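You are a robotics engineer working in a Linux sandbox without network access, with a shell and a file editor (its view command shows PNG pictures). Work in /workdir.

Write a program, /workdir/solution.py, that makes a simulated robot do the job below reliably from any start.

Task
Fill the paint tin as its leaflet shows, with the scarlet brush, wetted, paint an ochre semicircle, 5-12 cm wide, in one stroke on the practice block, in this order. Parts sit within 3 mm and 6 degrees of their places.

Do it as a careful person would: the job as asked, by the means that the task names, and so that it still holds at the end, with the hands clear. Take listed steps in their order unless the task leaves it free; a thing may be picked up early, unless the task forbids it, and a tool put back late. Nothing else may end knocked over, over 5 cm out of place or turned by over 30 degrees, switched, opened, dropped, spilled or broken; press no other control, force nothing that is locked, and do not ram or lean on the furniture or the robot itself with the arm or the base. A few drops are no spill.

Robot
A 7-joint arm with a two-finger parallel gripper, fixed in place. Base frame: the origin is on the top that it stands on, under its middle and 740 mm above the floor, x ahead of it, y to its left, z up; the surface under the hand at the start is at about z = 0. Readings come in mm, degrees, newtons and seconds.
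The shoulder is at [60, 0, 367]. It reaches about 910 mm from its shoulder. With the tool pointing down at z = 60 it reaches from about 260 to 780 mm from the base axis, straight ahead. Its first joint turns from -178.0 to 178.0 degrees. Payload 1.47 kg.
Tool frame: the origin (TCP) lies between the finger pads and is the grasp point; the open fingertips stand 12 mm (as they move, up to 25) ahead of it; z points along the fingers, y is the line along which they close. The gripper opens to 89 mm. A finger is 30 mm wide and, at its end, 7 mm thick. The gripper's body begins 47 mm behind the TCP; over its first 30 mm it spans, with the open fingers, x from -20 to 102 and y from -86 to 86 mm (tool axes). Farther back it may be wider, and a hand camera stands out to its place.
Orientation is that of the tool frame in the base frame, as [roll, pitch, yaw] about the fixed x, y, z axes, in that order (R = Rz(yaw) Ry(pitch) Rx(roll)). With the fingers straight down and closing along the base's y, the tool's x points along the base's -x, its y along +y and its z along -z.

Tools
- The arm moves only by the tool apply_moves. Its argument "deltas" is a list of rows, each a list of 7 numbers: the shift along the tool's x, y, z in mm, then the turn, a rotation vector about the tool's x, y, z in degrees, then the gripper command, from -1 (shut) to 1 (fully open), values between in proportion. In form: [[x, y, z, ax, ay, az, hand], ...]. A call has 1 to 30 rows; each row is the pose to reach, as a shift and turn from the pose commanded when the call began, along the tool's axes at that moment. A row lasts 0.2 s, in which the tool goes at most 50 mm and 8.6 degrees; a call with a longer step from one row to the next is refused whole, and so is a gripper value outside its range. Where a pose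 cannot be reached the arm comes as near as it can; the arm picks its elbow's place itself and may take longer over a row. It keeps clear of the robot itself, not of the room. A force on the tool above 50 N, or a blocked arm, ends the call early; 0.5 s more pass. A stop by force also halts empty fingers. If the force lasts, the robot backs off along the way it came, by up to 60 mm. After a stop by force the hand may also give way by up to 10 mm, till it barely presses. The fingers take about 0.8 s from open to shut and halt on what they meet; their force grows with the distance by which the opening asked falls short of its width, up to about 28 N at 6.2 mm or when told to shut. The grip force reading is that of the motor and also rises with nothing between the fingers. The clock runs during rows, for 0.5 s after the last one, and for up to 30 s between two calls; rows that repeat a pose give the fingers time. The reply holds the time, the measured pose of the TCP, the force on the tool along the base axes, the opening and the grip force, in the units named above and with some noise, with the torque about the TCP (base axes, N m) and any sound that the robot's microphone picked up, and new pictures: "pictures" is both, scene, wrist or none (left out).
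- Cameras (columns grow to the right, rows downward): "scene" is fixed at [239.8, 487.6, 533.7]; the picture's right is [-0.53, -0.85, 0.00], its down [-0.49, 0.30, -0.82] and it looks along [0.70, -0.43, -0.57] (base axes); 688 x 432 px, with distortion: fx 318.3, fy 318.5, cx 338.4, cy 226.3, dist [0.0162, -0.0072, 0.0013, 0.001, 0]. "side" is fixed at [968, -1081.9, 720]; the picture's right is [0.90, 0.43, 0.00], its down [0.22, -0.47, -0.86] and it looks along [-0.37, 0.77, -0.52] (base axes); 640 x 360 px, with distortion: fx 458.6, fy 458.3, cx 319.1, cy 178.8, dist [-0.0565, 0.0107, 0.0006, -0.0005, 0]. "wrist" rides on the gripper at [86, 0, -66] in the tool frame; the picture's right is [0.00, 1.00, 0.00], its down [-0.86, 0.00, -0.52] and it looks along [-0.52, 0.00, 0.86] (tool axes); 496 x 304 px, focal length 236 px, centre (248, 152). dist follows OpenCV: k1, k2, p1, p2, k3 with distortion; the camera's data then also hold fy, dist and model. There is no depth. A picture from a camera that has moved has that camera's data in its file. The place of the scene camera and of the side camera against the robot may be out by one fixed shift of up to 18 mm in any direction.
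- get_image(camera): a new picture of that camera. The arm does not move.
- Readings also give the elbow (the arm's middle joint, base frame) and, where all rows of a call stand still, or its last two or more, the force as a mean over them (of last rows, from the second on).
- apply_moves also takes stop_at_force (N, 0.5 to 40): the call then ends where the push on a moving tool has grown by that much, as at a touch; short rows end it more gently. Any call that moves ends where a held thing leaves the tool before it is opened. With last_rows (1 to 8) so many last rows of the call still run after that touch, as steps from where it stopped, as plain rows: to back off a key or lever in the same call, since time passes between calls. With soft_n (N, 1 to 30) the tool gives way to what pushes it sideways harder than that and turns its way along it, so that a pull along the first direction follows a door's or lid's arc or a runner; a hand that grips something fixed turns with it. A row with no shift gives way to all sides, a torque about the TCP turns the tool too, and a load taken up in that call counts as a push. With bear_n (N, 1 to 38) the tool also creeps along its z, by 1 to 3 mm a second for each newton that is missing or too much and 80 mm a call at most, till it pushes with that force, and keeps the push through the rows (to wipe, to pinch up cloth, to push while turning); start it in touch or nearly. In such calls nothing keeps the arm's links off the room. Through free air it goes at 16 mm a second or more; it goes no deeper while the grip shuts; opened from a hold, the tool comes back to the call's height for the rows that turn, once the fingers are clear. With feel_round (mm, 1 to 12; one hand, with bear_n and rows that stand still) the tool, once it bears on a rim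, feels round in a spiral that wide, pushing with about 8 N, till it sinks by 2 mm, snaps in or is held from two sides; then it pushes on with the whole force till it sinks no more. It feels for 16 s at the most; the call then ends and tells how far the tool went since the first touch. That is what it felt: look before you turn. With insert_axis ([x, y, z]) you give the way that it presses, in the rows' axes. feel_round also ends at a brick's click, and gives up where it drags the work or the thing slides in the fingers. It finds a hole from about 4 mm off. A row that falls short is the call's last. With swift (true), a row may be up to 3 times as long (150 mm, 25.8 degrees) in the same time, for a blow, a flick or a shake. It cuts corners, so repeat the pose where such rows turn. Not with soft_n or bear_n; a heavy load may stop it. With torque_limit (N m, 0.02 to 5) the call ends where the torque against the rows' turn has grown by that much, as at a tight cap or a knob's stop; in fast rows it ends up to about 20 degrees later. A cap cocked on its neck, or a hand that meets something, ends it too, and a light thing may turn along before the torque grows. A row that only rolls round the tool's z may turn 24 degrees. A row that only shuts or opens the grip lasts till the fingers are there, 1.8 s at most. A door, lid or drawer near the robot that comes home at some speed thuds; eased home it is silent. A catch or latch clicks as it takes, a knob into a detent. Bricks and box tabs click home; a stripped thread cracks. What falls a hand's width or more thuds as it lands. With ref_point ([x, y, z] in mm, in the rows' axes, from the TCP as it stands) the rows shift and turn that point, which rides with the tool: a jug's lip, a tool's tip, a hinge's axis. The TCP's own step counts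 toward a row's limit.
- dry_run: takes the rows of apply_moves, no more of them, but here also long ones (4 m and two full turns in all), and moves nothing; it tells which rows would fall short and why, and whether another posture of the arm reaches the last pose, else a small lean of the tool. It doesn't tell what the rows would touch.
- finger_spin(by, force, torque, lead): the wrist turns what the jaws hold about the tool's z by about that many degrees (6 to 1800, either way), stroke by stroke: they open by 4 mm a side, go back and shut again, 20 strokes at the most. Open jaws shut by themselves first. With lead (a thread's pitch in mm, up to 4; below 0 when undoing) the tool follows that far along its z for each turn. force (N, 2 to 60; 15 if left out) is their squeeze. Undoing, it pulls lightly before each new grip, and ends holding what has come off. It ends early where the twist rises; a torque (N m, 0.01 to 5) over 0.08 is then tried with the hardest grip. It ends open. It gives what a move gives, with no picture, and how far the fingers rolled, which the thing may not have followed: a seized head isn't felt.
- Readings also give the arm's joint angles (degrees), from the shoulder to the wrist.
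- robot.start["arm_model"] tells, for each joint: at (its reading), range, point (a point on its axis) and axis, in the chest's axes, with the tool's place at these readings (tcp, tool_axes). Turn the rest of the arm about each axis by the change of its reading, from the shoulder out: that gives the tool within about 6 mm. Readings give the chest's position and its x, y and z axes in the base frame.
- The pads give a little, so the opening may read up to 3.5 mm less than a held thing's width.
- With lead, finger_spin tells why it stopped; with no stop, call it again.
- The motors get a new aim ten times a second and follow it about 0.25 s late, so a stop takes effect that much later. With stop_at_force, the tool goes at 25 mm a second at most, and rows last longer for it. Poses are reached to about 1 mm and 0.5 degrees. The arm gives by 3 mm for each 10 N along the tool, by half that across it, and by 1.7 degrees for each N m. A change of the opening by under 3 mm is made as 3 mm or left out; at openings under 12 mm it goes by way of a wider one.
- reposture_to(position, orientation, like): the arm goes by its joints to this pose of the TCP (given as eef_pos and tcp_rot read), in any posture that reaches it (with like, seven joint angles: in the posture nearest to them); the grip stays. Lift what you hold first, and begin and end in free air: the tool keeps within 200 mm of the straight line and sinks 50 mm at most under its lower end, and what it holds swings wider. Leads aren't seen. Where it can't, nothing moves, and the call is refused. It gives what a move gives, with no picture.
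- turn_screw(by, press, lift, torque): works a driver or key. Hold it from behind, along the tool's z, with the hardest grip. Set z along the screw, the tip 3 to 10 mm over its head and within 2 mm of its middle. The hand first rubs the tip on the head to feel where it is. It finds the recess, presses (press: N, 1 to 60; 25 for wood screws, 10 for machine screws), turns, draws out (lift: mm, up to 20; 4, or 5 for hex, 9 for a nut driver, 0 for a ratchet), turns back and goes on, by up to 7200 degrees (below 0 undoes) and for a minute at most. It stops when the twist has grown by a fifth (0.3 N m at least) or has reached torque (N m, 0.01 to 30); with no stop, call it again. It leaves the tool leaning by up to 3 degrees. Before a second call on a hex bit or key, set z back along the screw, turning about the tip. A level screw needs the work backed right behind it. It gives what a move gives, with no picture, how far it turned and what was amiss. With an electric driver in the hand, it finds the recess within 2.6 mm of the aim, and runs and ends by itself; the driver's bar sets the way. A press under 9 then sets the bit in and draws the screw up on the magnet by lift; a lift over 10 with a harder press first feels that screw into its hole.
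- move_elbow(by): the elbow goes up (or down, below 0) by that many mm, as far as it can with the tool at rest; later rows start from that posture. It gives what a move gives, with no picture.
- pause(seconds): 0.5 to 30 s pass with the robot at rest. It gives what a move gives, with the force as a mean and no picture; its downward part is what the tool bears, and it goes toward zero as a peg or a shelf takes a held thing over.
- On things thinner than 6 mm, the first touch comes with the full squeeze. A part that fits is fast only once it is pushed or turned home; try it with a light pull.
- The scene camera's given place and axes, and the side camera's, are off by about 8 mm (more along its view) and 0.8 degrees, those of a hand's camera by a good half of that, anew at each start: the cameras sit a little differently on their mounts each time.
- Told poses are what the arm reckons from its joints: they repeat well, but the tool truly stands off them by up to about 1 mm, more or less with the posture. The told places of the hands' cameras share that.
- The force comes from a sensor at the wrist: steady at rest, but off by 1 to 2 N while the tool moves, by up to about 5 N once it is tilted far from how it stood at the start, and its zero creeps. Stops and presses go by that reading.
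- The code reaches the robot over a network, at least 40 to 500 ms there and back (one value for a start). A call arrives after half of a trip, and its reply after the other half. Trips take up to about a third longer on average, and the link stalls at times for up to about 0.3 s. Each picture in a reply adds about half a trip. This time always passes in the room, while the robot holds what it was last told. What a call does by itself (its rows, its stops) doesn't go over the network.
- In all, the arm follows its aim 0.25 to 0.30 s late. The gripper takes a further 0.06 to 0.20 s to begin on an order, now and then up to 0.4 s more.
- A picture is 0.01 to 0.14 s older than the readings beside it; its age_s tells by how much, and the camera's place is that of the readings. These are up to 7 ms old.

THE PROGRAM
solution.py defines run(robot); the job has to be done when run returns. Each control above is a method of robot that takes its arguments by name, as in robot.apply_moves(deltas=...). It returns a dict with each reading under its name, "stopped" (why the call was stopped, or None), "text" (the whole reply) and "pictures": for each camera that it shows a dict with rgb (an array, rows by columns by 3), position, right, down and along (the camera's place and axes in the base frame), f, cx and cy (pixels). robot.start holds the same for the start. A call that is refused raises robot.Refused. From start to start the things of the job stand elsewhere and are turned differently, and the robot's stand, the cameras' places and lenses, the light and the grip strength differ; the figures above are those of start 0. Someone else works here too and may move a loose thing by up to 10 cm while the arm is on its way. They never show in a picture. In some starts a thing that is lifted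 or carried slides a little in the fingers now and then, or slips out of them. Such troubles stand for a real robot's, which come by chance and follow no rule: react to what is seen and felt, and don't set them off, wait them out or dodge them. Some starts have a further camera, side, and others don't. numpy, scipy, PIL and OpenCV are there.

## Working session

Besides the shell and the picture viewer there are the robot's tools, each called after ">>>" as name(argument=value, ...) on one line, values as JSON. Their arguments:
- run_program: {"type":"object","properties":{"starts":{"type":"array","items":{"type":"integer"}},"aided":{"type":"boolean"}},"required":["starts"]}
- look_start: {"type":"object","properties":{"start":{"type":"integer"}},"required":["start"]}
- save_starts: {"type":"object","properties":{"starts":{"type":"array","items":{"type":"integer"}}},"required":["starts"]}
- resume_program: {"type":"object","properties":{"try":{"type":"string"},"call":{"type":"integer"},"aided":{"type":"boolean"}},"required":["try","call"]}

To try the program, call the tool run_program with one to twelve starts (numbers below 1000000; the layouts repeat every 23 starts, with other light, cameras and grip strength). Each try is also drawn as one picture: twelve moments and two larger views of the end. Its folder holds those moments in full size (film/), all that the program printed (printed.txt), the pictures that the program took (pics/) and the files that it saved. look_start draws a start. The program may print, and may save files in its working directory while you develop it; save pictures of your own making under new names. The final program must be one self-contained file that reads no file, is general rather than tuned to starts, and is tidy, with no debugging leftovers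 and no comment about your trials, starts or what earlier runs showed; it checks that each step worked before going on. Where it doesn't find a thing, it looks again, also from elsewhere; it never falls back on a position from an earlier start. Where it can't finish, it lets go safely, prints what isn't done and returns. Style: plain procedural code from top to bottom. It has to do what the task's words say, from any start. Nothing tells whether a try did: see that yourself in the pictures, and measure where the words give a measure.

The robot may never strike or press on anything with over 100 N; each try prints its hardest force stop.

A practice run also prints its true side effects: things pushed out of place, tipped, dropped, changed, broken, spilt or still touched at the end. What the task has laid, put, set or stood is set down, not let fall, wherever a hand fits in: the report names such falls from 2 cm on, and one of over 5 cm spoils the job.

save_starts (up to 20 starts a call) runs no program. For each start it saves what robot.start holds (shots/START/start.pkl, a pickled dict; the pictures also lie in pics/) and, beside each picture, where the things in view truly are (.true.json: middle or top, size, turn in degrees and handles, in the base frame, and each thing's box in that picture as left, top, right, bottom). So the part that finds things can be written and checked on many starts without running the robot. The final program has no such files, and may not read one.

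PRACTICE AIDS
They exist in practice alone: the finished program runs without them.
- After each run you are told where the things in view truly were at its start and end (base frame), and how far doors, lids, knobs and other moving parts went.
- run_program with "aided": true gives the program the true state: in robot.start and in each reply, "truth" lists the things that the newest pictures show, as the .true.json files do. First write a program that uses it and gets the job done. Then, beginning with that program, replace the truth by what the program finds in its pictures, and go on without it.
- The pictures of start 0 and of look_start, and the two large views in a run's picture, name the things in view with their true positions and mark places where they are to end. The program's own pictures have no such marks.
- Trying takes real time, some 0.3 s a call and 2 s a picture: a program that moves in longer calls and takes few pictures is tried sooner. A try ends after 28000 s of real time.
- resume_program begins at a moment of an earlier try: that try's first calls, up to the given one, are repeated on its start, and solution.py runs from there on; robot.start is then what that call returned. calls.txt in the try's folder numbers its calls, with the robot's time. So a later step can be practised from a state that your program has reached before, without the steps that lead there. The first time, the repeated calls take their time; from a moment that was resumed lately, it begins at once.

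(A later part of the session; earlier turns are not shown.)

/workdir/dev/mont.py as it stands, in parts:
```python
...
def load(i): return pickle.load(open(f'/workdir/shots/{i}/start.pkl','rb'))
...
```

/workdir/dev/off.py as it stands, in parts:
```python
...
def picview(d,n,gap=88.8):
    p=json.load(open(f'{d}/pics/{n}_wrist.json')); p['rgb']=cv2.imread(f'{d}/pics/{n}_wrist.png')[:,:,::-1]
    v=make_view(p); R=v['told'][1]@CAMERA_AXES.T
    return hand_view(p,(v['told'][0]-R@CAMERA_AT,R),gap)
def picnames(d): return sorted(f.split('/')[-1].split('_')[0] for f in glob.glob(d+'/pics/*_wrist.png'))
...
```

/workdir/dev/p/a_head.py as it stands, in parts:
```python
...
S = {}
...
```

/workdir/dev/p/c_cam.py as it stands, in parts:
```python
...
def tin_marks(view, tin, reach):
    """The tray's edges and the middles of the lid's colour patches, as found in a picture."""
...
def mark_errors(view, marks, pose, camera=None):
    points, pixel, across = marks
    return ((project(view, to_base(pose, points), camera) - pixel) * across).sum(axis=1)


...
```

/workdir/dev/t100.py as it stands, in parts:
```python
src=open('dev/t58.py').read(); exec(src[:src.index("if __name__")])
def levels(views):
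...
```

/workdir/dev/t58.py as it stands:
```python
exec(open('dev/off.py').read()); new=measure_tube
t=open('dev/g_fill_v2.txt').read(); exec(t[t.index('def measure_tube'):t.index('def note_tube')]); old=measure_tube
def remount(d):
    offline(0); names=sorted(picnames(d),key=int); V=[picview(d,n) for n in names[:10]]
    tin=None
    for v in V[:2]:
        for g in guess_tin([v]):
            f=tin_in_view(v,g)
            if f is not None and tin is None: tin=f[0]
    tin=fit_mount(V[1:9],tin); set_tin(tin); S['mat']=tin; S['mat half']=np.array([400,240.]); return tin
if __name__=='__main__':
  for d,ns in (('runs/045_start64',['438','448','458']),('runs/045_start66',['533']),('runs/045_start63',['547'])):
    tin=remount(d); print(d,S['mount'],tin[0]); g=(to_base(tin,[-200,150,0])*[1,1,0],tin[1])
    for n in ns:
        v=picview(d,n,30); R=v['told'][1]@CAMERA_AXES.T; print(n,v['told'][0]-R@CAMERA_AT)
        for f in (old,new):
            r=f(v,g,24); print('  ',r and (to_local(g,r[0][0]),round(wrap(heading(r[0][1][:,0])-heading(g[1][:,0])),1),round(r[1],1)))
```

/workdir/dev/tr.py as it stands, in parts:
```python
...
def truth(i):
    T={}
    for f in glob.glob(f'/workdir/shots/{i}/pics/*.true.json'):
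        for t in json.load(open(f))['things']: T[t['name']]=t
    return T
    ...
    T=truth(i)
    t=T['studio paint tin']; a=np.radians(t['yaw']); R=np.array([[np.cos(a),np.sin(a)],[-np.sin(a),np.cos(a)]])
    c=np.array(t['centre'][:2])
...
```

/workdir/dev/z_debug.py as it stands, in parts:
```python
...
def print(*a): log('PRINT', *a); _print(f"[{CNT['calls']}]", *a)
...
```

View /workdir/v/c.png

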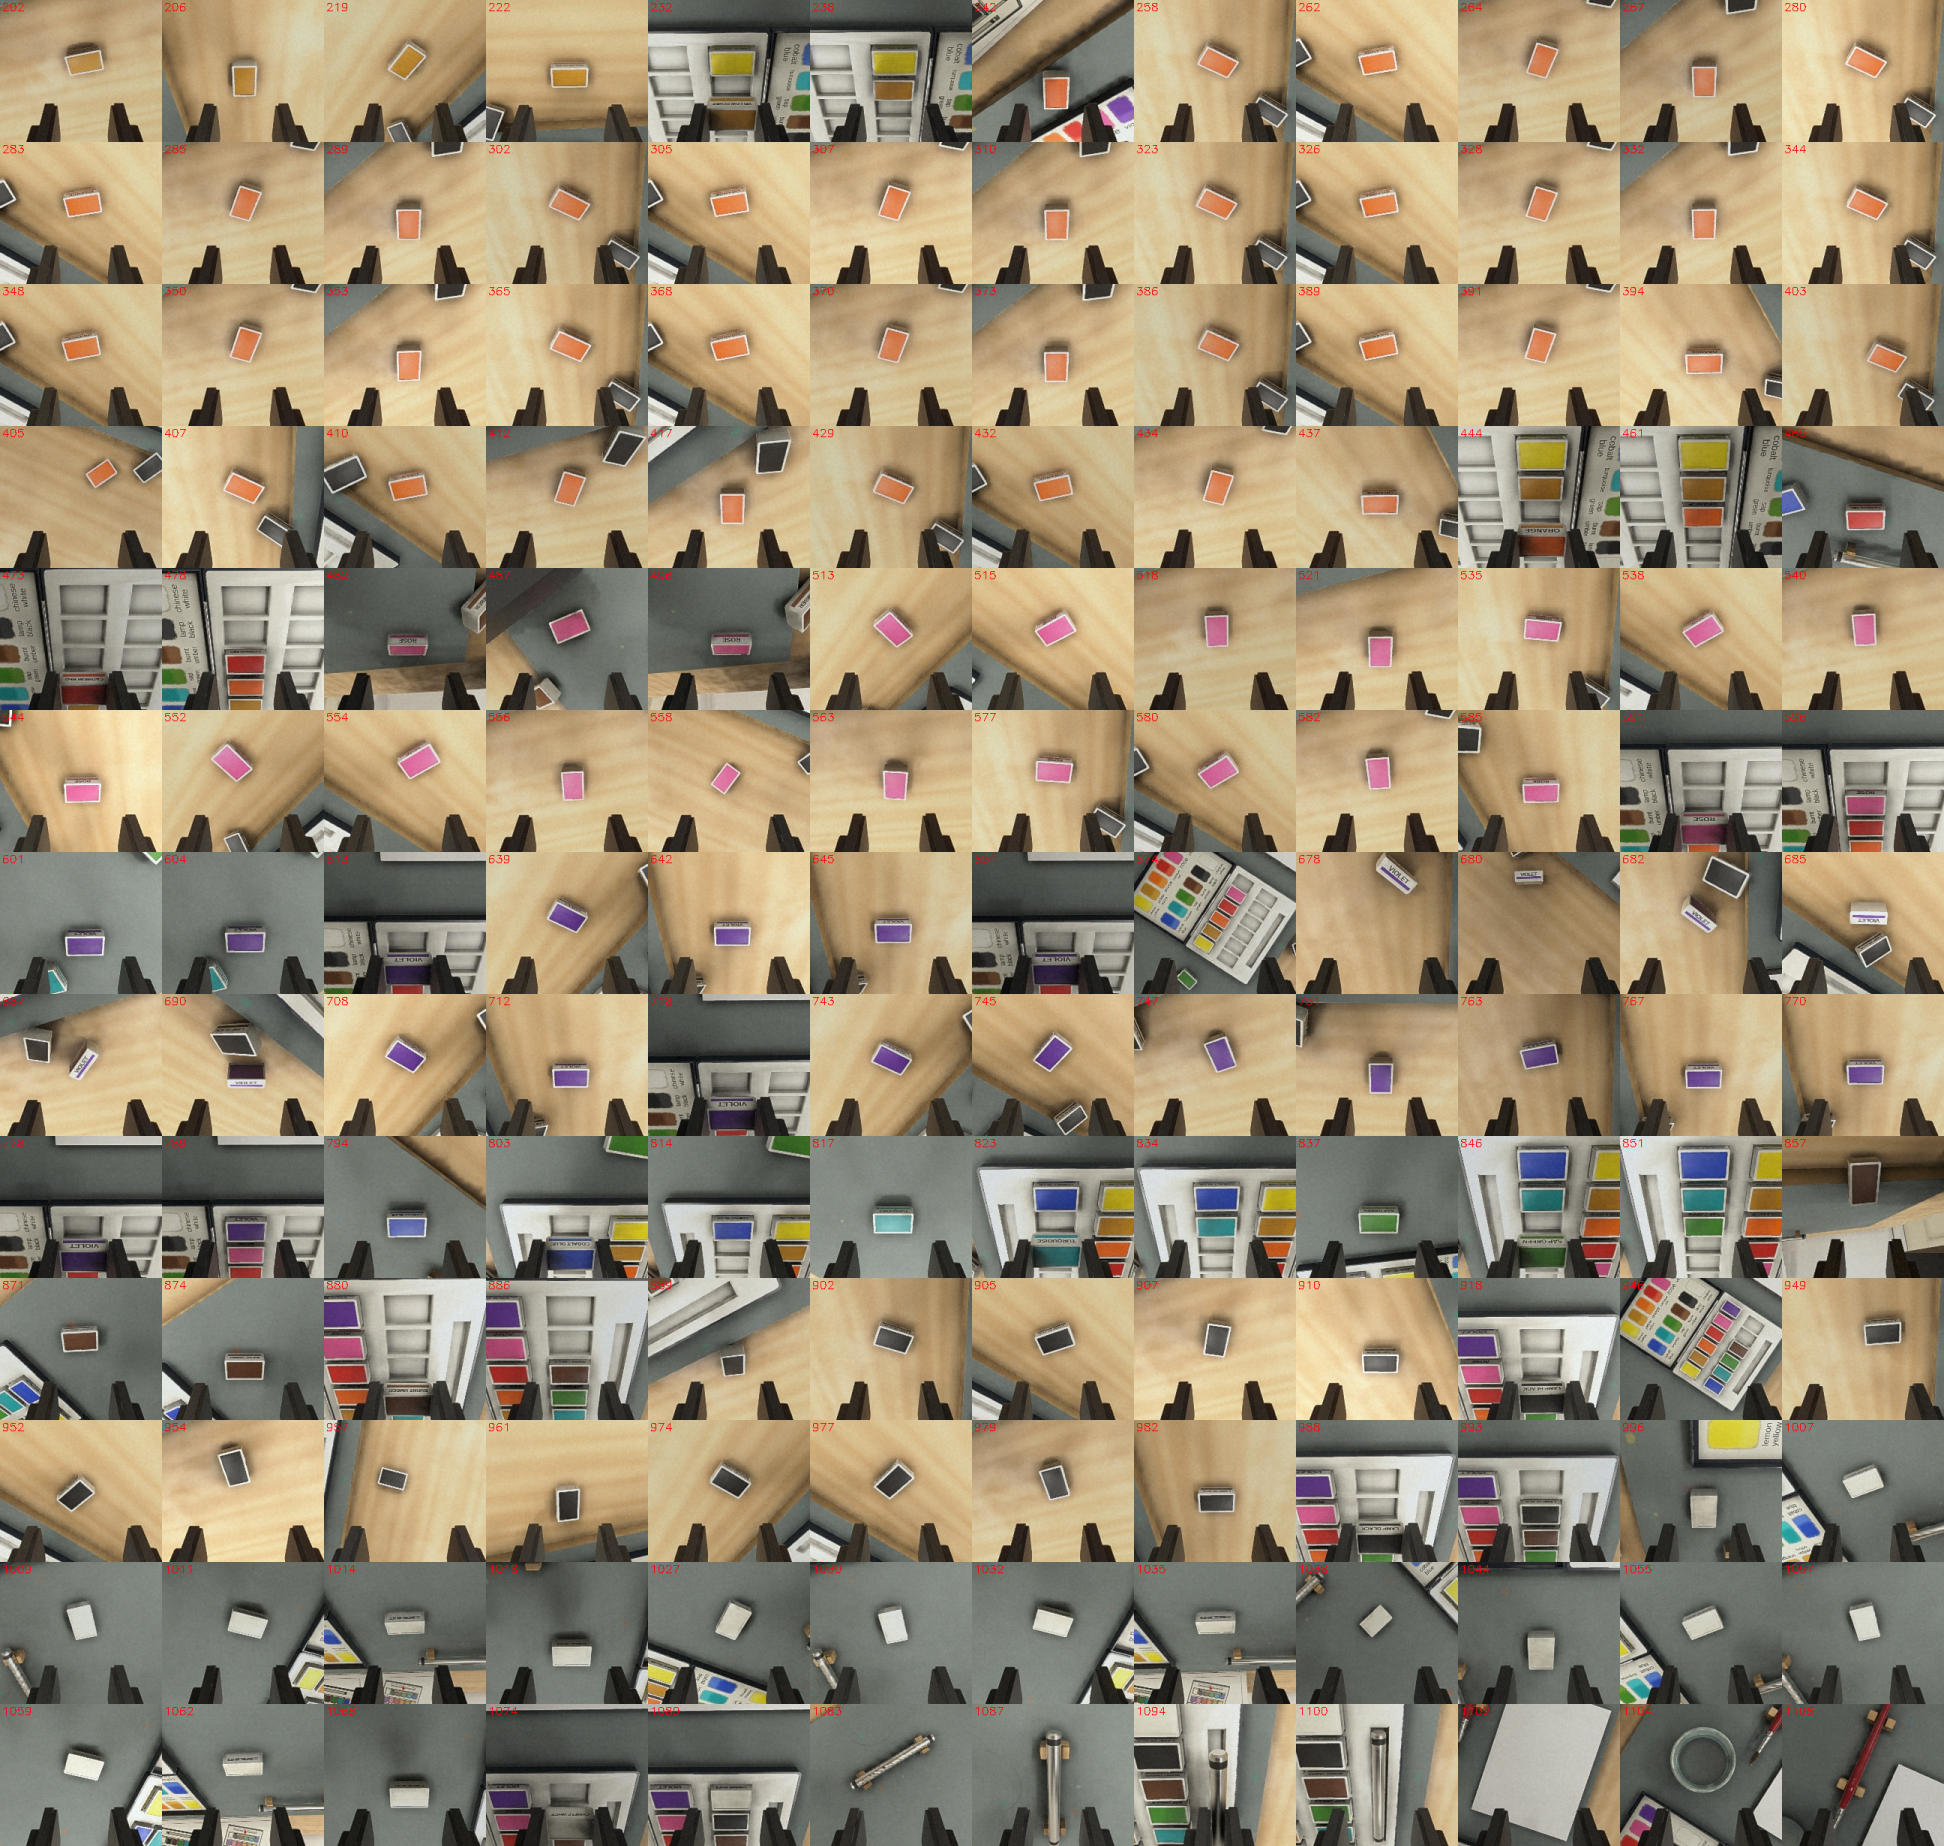

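```bash
cd /workdir && cat > dev/t103.py <<'EOF'
src=open('dev/t58.py').read(); exec(src[:src.index("if __name__")])
for d in sorted(glob.glob('runs/091_*')):
    n=int(d.split('start')[1]); tin=remount(d); t=truth(n%23)['studio paint tin']
    names=sorted(picnames(d),key=int); V=[picview(d,k) for k in names[1:9]]
    E=[mark_errors(v,tin_marks(v,tin,2),tin,v['pose']) for v in V]
    p=json.load(open(f'{d}/pics/{names[2]}_wrist.json'))
    print(n,'mount',S['mount'],'tin-true',tin[0]-[*t['centre'][:2],0],'med err %.2f'%np.median(np.abs(np.concatenate(E))),[len(e)//2 for e in E],'f',p['f'],V[0]['rgb'].shape,p.get('dist'))
EOF
python3 dev/t103.py; sed -n 215,268p dev/p/c_cam.py
```

```text
159 mount [ 3.35 -3.58  3.4   0.42 -0.42  0.31] tin-true [ 0.26 -0.74 -0.15] med err 0.21 [54, 48, 48, 43, 51, 55, 49, 52] f 235.6 (304, 496, 3) None
160 mount [-0.84  5.77 -4.49 -0.22 -0.02  0.09] tin-true [-0.59 -0.1   0.23] med err 0.19 [55, 55, 46, 44, 53, 46, 41, 47] f 235.6 (304, 496, 3) None
161 mount [ 1.23  0.42  5.11 -0.16  0.11 -0.37] tin-true [ 0.43 -0.58 -0.75] med err 0.26 [55, 55, 50, 49, 55, 48, 41, 48] f 235.6 (304, 496, 3) None
162 mount [-0.82 -4.86 10.52 -0.02 -0.36  0.46] tin-true [-2.21 -0.62  0.56] med err 0.23 [55, 55, 52, 49, 55, 50, 42, 51] f 235.6 (304, 496, 3) None
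163 mount [-2.99  2.63 10.63 -0.37 -0.13 -0.01] tin-true [ 0.58  0.2  -0.1 ] med err 0.19 [55, 55, 41, 49, 55, 47, 40, 48] f 235.6 (304, 496, 3) None
164 mount [  2.95   0.22 -15.62  -0.11   0.56   0.17] tin-true [-0.63 -0.94 -0.03] med err 0.19 [55, 47, 47, 44, 46, 54, 42, 50] f 235.6 (304, 496, 3) None
165 mount [-4.53  2.59  5.63 -0.13 -0.34 -0.19] tin-true [-0.43  0.84  0.13] med err 0.22 [55, 49, 48, 39, 48, 55, 49, 44] f 235.6 (304, 496, 3) None
166 mount [-3.91  1.23  0.93  0.17  0.13 -0.25] tin-true [-0.35  0.25  0.43] med err 0.21 [55, 49, 48, 42, 49, 55, 48, 47] f 235.6 (304, 496, 3) None
167 mount [ 0.22  4.1  -3.65 -0.1   0.05 -0.41] tin-true [-0.49 -0.12 -0.21] med err 0.19 [55, 48, 47, 42, 47, 55, 46, 46] f 235.6 (304, 496, 3) None
168 mount [-1.22  0.64  1.19 -0.31  0.24 -0.33] tin-true [ 0.06 -0.48  0.05] med err 0.21 [55, 55, 47, 49, 55, 48, 42, 48] f 235.6 (304, 496, 3) None
169 mount [ 0.3  -2.92  0.5   0.32  0.05  0.12] tin-true [-0.14 -0.13 -0.98] med err 0.21 [55, 48, 49, 43, 51, 55, 49, 50] f 235.6 (304, 496, 3) None
170 mount [-0.86  6.66  6.63 -0.21 -0.05  0.18] tin-true [0.19 0.58 0.07] med err 0.21 [55, 48, 48, 39, 46, 55, 48, 37] f 235.6 (304, 496, 3) None
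    for i in range(12):
        patches += [(SWATCHES[i], (9, 16), COLOURS[i]), (WELLS[i], (9, 14), COLOURS[i] if i in S["seated"] else 190)]
    return painted(x, [(within(x, y + 62, centre, half), colour) for centre, half, colour in patches])


def match_tin(view, frame, reach, pitch, yaws, count=1):
    found = best_matches([view], draw_tin, 160, 18, frame, reach, pitch, yaws, count)
    return [(score, (to_base(pose, [0, -62, 0]), pose[1])) for score, pose in found]


def tin_marks(view, tin, reach):
    """The tray's edges and the middles of the lid's colour patches, as found in a picture."""
    points, normals = rectangle_outline(TRAY, TRAY_TOP)
    found, pixel, across = find_edges(view, to_base(tin, points), normals @ tin[1].T, reach)
    marks = [(points[found], pixel[found], across[found])]
    for swatch in SWATCHES[:WHITE]:
        patch = level_grid(tin, swatch[:2] - [11.5, 19], swatch[:2] + [11.5, 19], CHART_TOP, 0.5)
        rgb, visible = seen_at(view, patch)
        pale = rgb.min(axis=2)
        high, low = np.percentile(pale, (92, 55))
        if visible.all() and high - low > 25:
            weight = np.clip(2 * (high - pale) / (high - low) - 0.5, 0, 1)[..., None]
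            middle = project(view, (patch * weight).sum(axis=(0, 1)) / weight.sum())
            marks.append(([swatch] * 2, [middle] * 2, 1.5 * np.eye(2)))
    return [np.concatenate(column) for column in zip(*marks)]


def mark_errors(view, marks, pose, camera=None):
    points, pixel, across = marks
    return ((project(view, to_base(pose, points), camera) - pixel) * across).sum(axis=1)


def fit_flat(view, pose, find_marks, reaches, height_play):
    """Refine a level pose on one picture: (pose, marks), or None where too little of it fits."""
    x = np.array([*pose[0][:2], heading(pose[1][:, 0]), 0.0])
    for reach in reaches:
        marks = find_marks(view, flat_pose(*x), reach)
        if len(marks[0]) < 20:
            return None
        fit = least_squares(lambda v: np.r_[mark_errors(view, marks, flat_pose(*v)), v[3] / height_play],
                            x, loss="cauchy", f_scale=max(0.5, reach / 5))
        x = fit.x
    good = np.abs(mark_errors(view, marks, flat_pose(*x))) < 1.2
    grip_on_pose = np.linalg.eigvalsh(fit.jac[:, :3].T @ fit.jac[:, :3])[0]
    if good.sum() < 20 or good.mean() < 0.7 or grip_on_pose < 2:
        return None
    return flat_pose(*x), [column[good] for column in marks]


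def tin_in_view(view, guess, reach=40, yaws=range(-12, 13, 4)):
    hinge = to_base(guess, [0, 62, 0]) * [1, 1, 0], guess[1]
    for score, pose in match_tin(view, hinge, reach, 2.5, list(yaws)):
        if score > 0.45:
            return fit_flat(view, pose, tin_marks, (7, 4, 2, 2), 0.5 if S["mount"].any() else 20)
```

```bash
cd /workdir && ls dev/p && wc -l dev/p/* && ls runs | tail -5
```

```text
a_head.py
b_arm.py
c_cam.py
d_survey.py
e_pan.py
f_find.py
g_fill.py
h_paint.py
y_main.py
z_collect.py
   121 dev/p/a_head.py
   311 dev/p/b_arm.py
   371 dev/p/c_cam.py
   248 dev/p/d_survey.py
   136 dev/p/e_pan.py
   176 dev/p/f_find.py
   535 dev/p/g_fill.py
   339 dev/p/h_paint.py
    64 dev/p/y_main.py
    40 dev/p/z_collect.py
  2341 total
091_start167
091_start168
091_start169
091_start170
092_start163
```

```bash
cd /workdir && cat dev/build.sh && cat dev/p/y_main.py && grep -n "gain\|LEAST_WHITE\|chart_whites" dev/p/*.py
```

```text
#!/bin/bash
cd /workdir; cat dev/p/[a-y]_*.py "$@" > solution.py; python3 -m py_compile solution.py; wc -l solution.py
# ---------------------------------------------------------------- the job

def set_up(robot):
    S.clear()
    S.update({"robot": robot, "now": robot.start, "grip": 1.0, "load": None, "held": None, "way out": None,
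              "boxes": {}, "packed": {}, "hands": {}, "mount": np.zeros(6), "gain": 1.0, "edges": pan_edges(),
              "seated": set(), "pans": [], "failed grips": [], "figures": {}, "numbers": itertools.count(),
              "chance": np.random.default_rng(0)})
    learn_arm(robot.start)
    stand_obstacles()


def get_bearings():
    """Find the tin, settle the camera's mounting on it, and go over the bench round it."""
    set_tin(find_tin())
    room_obstacles()
    set_tin(calibrate(S["tin"]))
    room_obstacles()
    S["survey"] = views = survey(300)
    S["white"] = white_balance(views)
    find_mat(views)
    for name in THINGS:
        frame = S["tin"][0] * [1, 1, 0], S["tin"][1]
        pose = locate_thing(name, views, frame, 450) or locate_thing(name, survey(240), frame, 450)
        if pose is None:
            raise Trouble(f"the {name} was not found")
        set_thing(name, pose)
    for name in RESTS:
        note_rests(name)
    S["tube level"], S["brush home"] = TUBE_LEVEL, S["brush"]
    keep_above(CLUTTER_TOP)
    examine_spots(loose_spots(views), lambda: len(S["pans"]) == len(NAMES))
    return True


def stand_clear():
    withdraw()
    for height in (150, 80, 40):
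        p, R = tool_pose()
        q = follow_poses(joints(), [(p + UP * height * t, R) for t in (0.3, 0.6, 1)], opening(), ("clutter",))
        if q is not None:
            move_by(UP * height)
            return


def run(robot):
    set_up(robot)
    steps = [("finding the things", get_bearings, 2)]
    steps += [(f"the {name} pan", fill_well, 16, i) for i, name in enumerate(NAMES)]
    steps += [("the tube", stow_tube, 12), ("the semicircle", paint, 6), ("putting the brush back", put_brush_away, 4)]
    for done, (_, *step) in enumerate(steps):
        if not keep_trying(*step):
            print("Not done: " + ", ".join(name for name, *_ in steps[done:]))
            break
    else:
        print("The tin is filled and the semicircle is painted.")
    try:
        if S["held"] is not None:
            recover()
        if S["held"] is not None:
            set_down_here()
        stand_clear()
    except Trouble as trouble:
        print(f"The hand could not be moved clear: {trouble}")
dev/p/a_head.py:23:EDGE_CONTRAST, LEAST_WHITE = 1.2, 195.0
dev/p/a_head.py:60:    """A step did not work out; the caller may look again and retry."""
dev/p/c_cam.py:23:    view["pose"], view["rgb"] = mounted(view["told"], S["mount"]), np.minimum(view["rgb"] * S["gain"], 255)
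dev/p/c_cam.py:311:def chart_whites(views, tin):
dev/p/c_cam.py:330:    S["gain"] *= max(1.0, LEAST_WHITE / float(np.median(chart_whites(views, tin) or LEAST_WHITE)))
dev/p/c_cam.py:353:def find_tin_again():
dev/p/c_cam.py:363:    """Measure the tin anew on a close picture; if it is not where it was, find it again and say so."""
dev/p/c_cam.py:366:        find_tin_again()
dev/p/d_survey.py:100:def find_again(name, distance):
dev/p/d_survey.py:133:    white = min(chart_whites(views, S["tin"]), key=max, default=np.ones(3))
dev/p/f_find.py:143:    """Go over the bench again, from where the hand is outwards, until enough() holds."""
dev/p/f_find.py:156:    """Measure a pan again from just above it; where it does not show, look at the place more closely."""
dev/p/f_find.py:171:        again = examine(centre)
dev/p/f_find.py:172:        if again is not None:
dev/p/f_find.py:173:            again["unmoved"] = np.linalg.norm(again["pose"][0] - centre) < 3 and again["colour"] == pan["colour"]
dev/p/g_fill.py:141:                find_tin_again()
dev/p/g_fill.py:157:            print(f"Trying again: {trouble}")
dev/p/g_fill.py:235:    at once is put on its long side, to be taken again.
dev/p/h_paint.py:223:    find_tin_again()
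dev/p/h_paint.py:238:    """Whether the held brush's tuft shows a strong yellow, against the white of the block."""
dev/p/h_paint.py:246:    """The whole figure in one slow call, from above the paper to above it again."""
dev/p/h_paint.py:247:    view = find_again("block", 230)
dev/p/h_paint.py:290:    find_again("brush", 200)
dev/p/h_paint.py:318:    view = find_again("block", 230)
dev/p/h_paint.py:328:    find_again("block", 230)
dev/p/h_paint.py:329:    find_again("cup", 190)
dev/p/y_main.py:6:              "boxes": {}, "packed": {}, "hands": {}, "mount": np.zeros(6), "gain": 1.0, "edges": pan_edges(),
```

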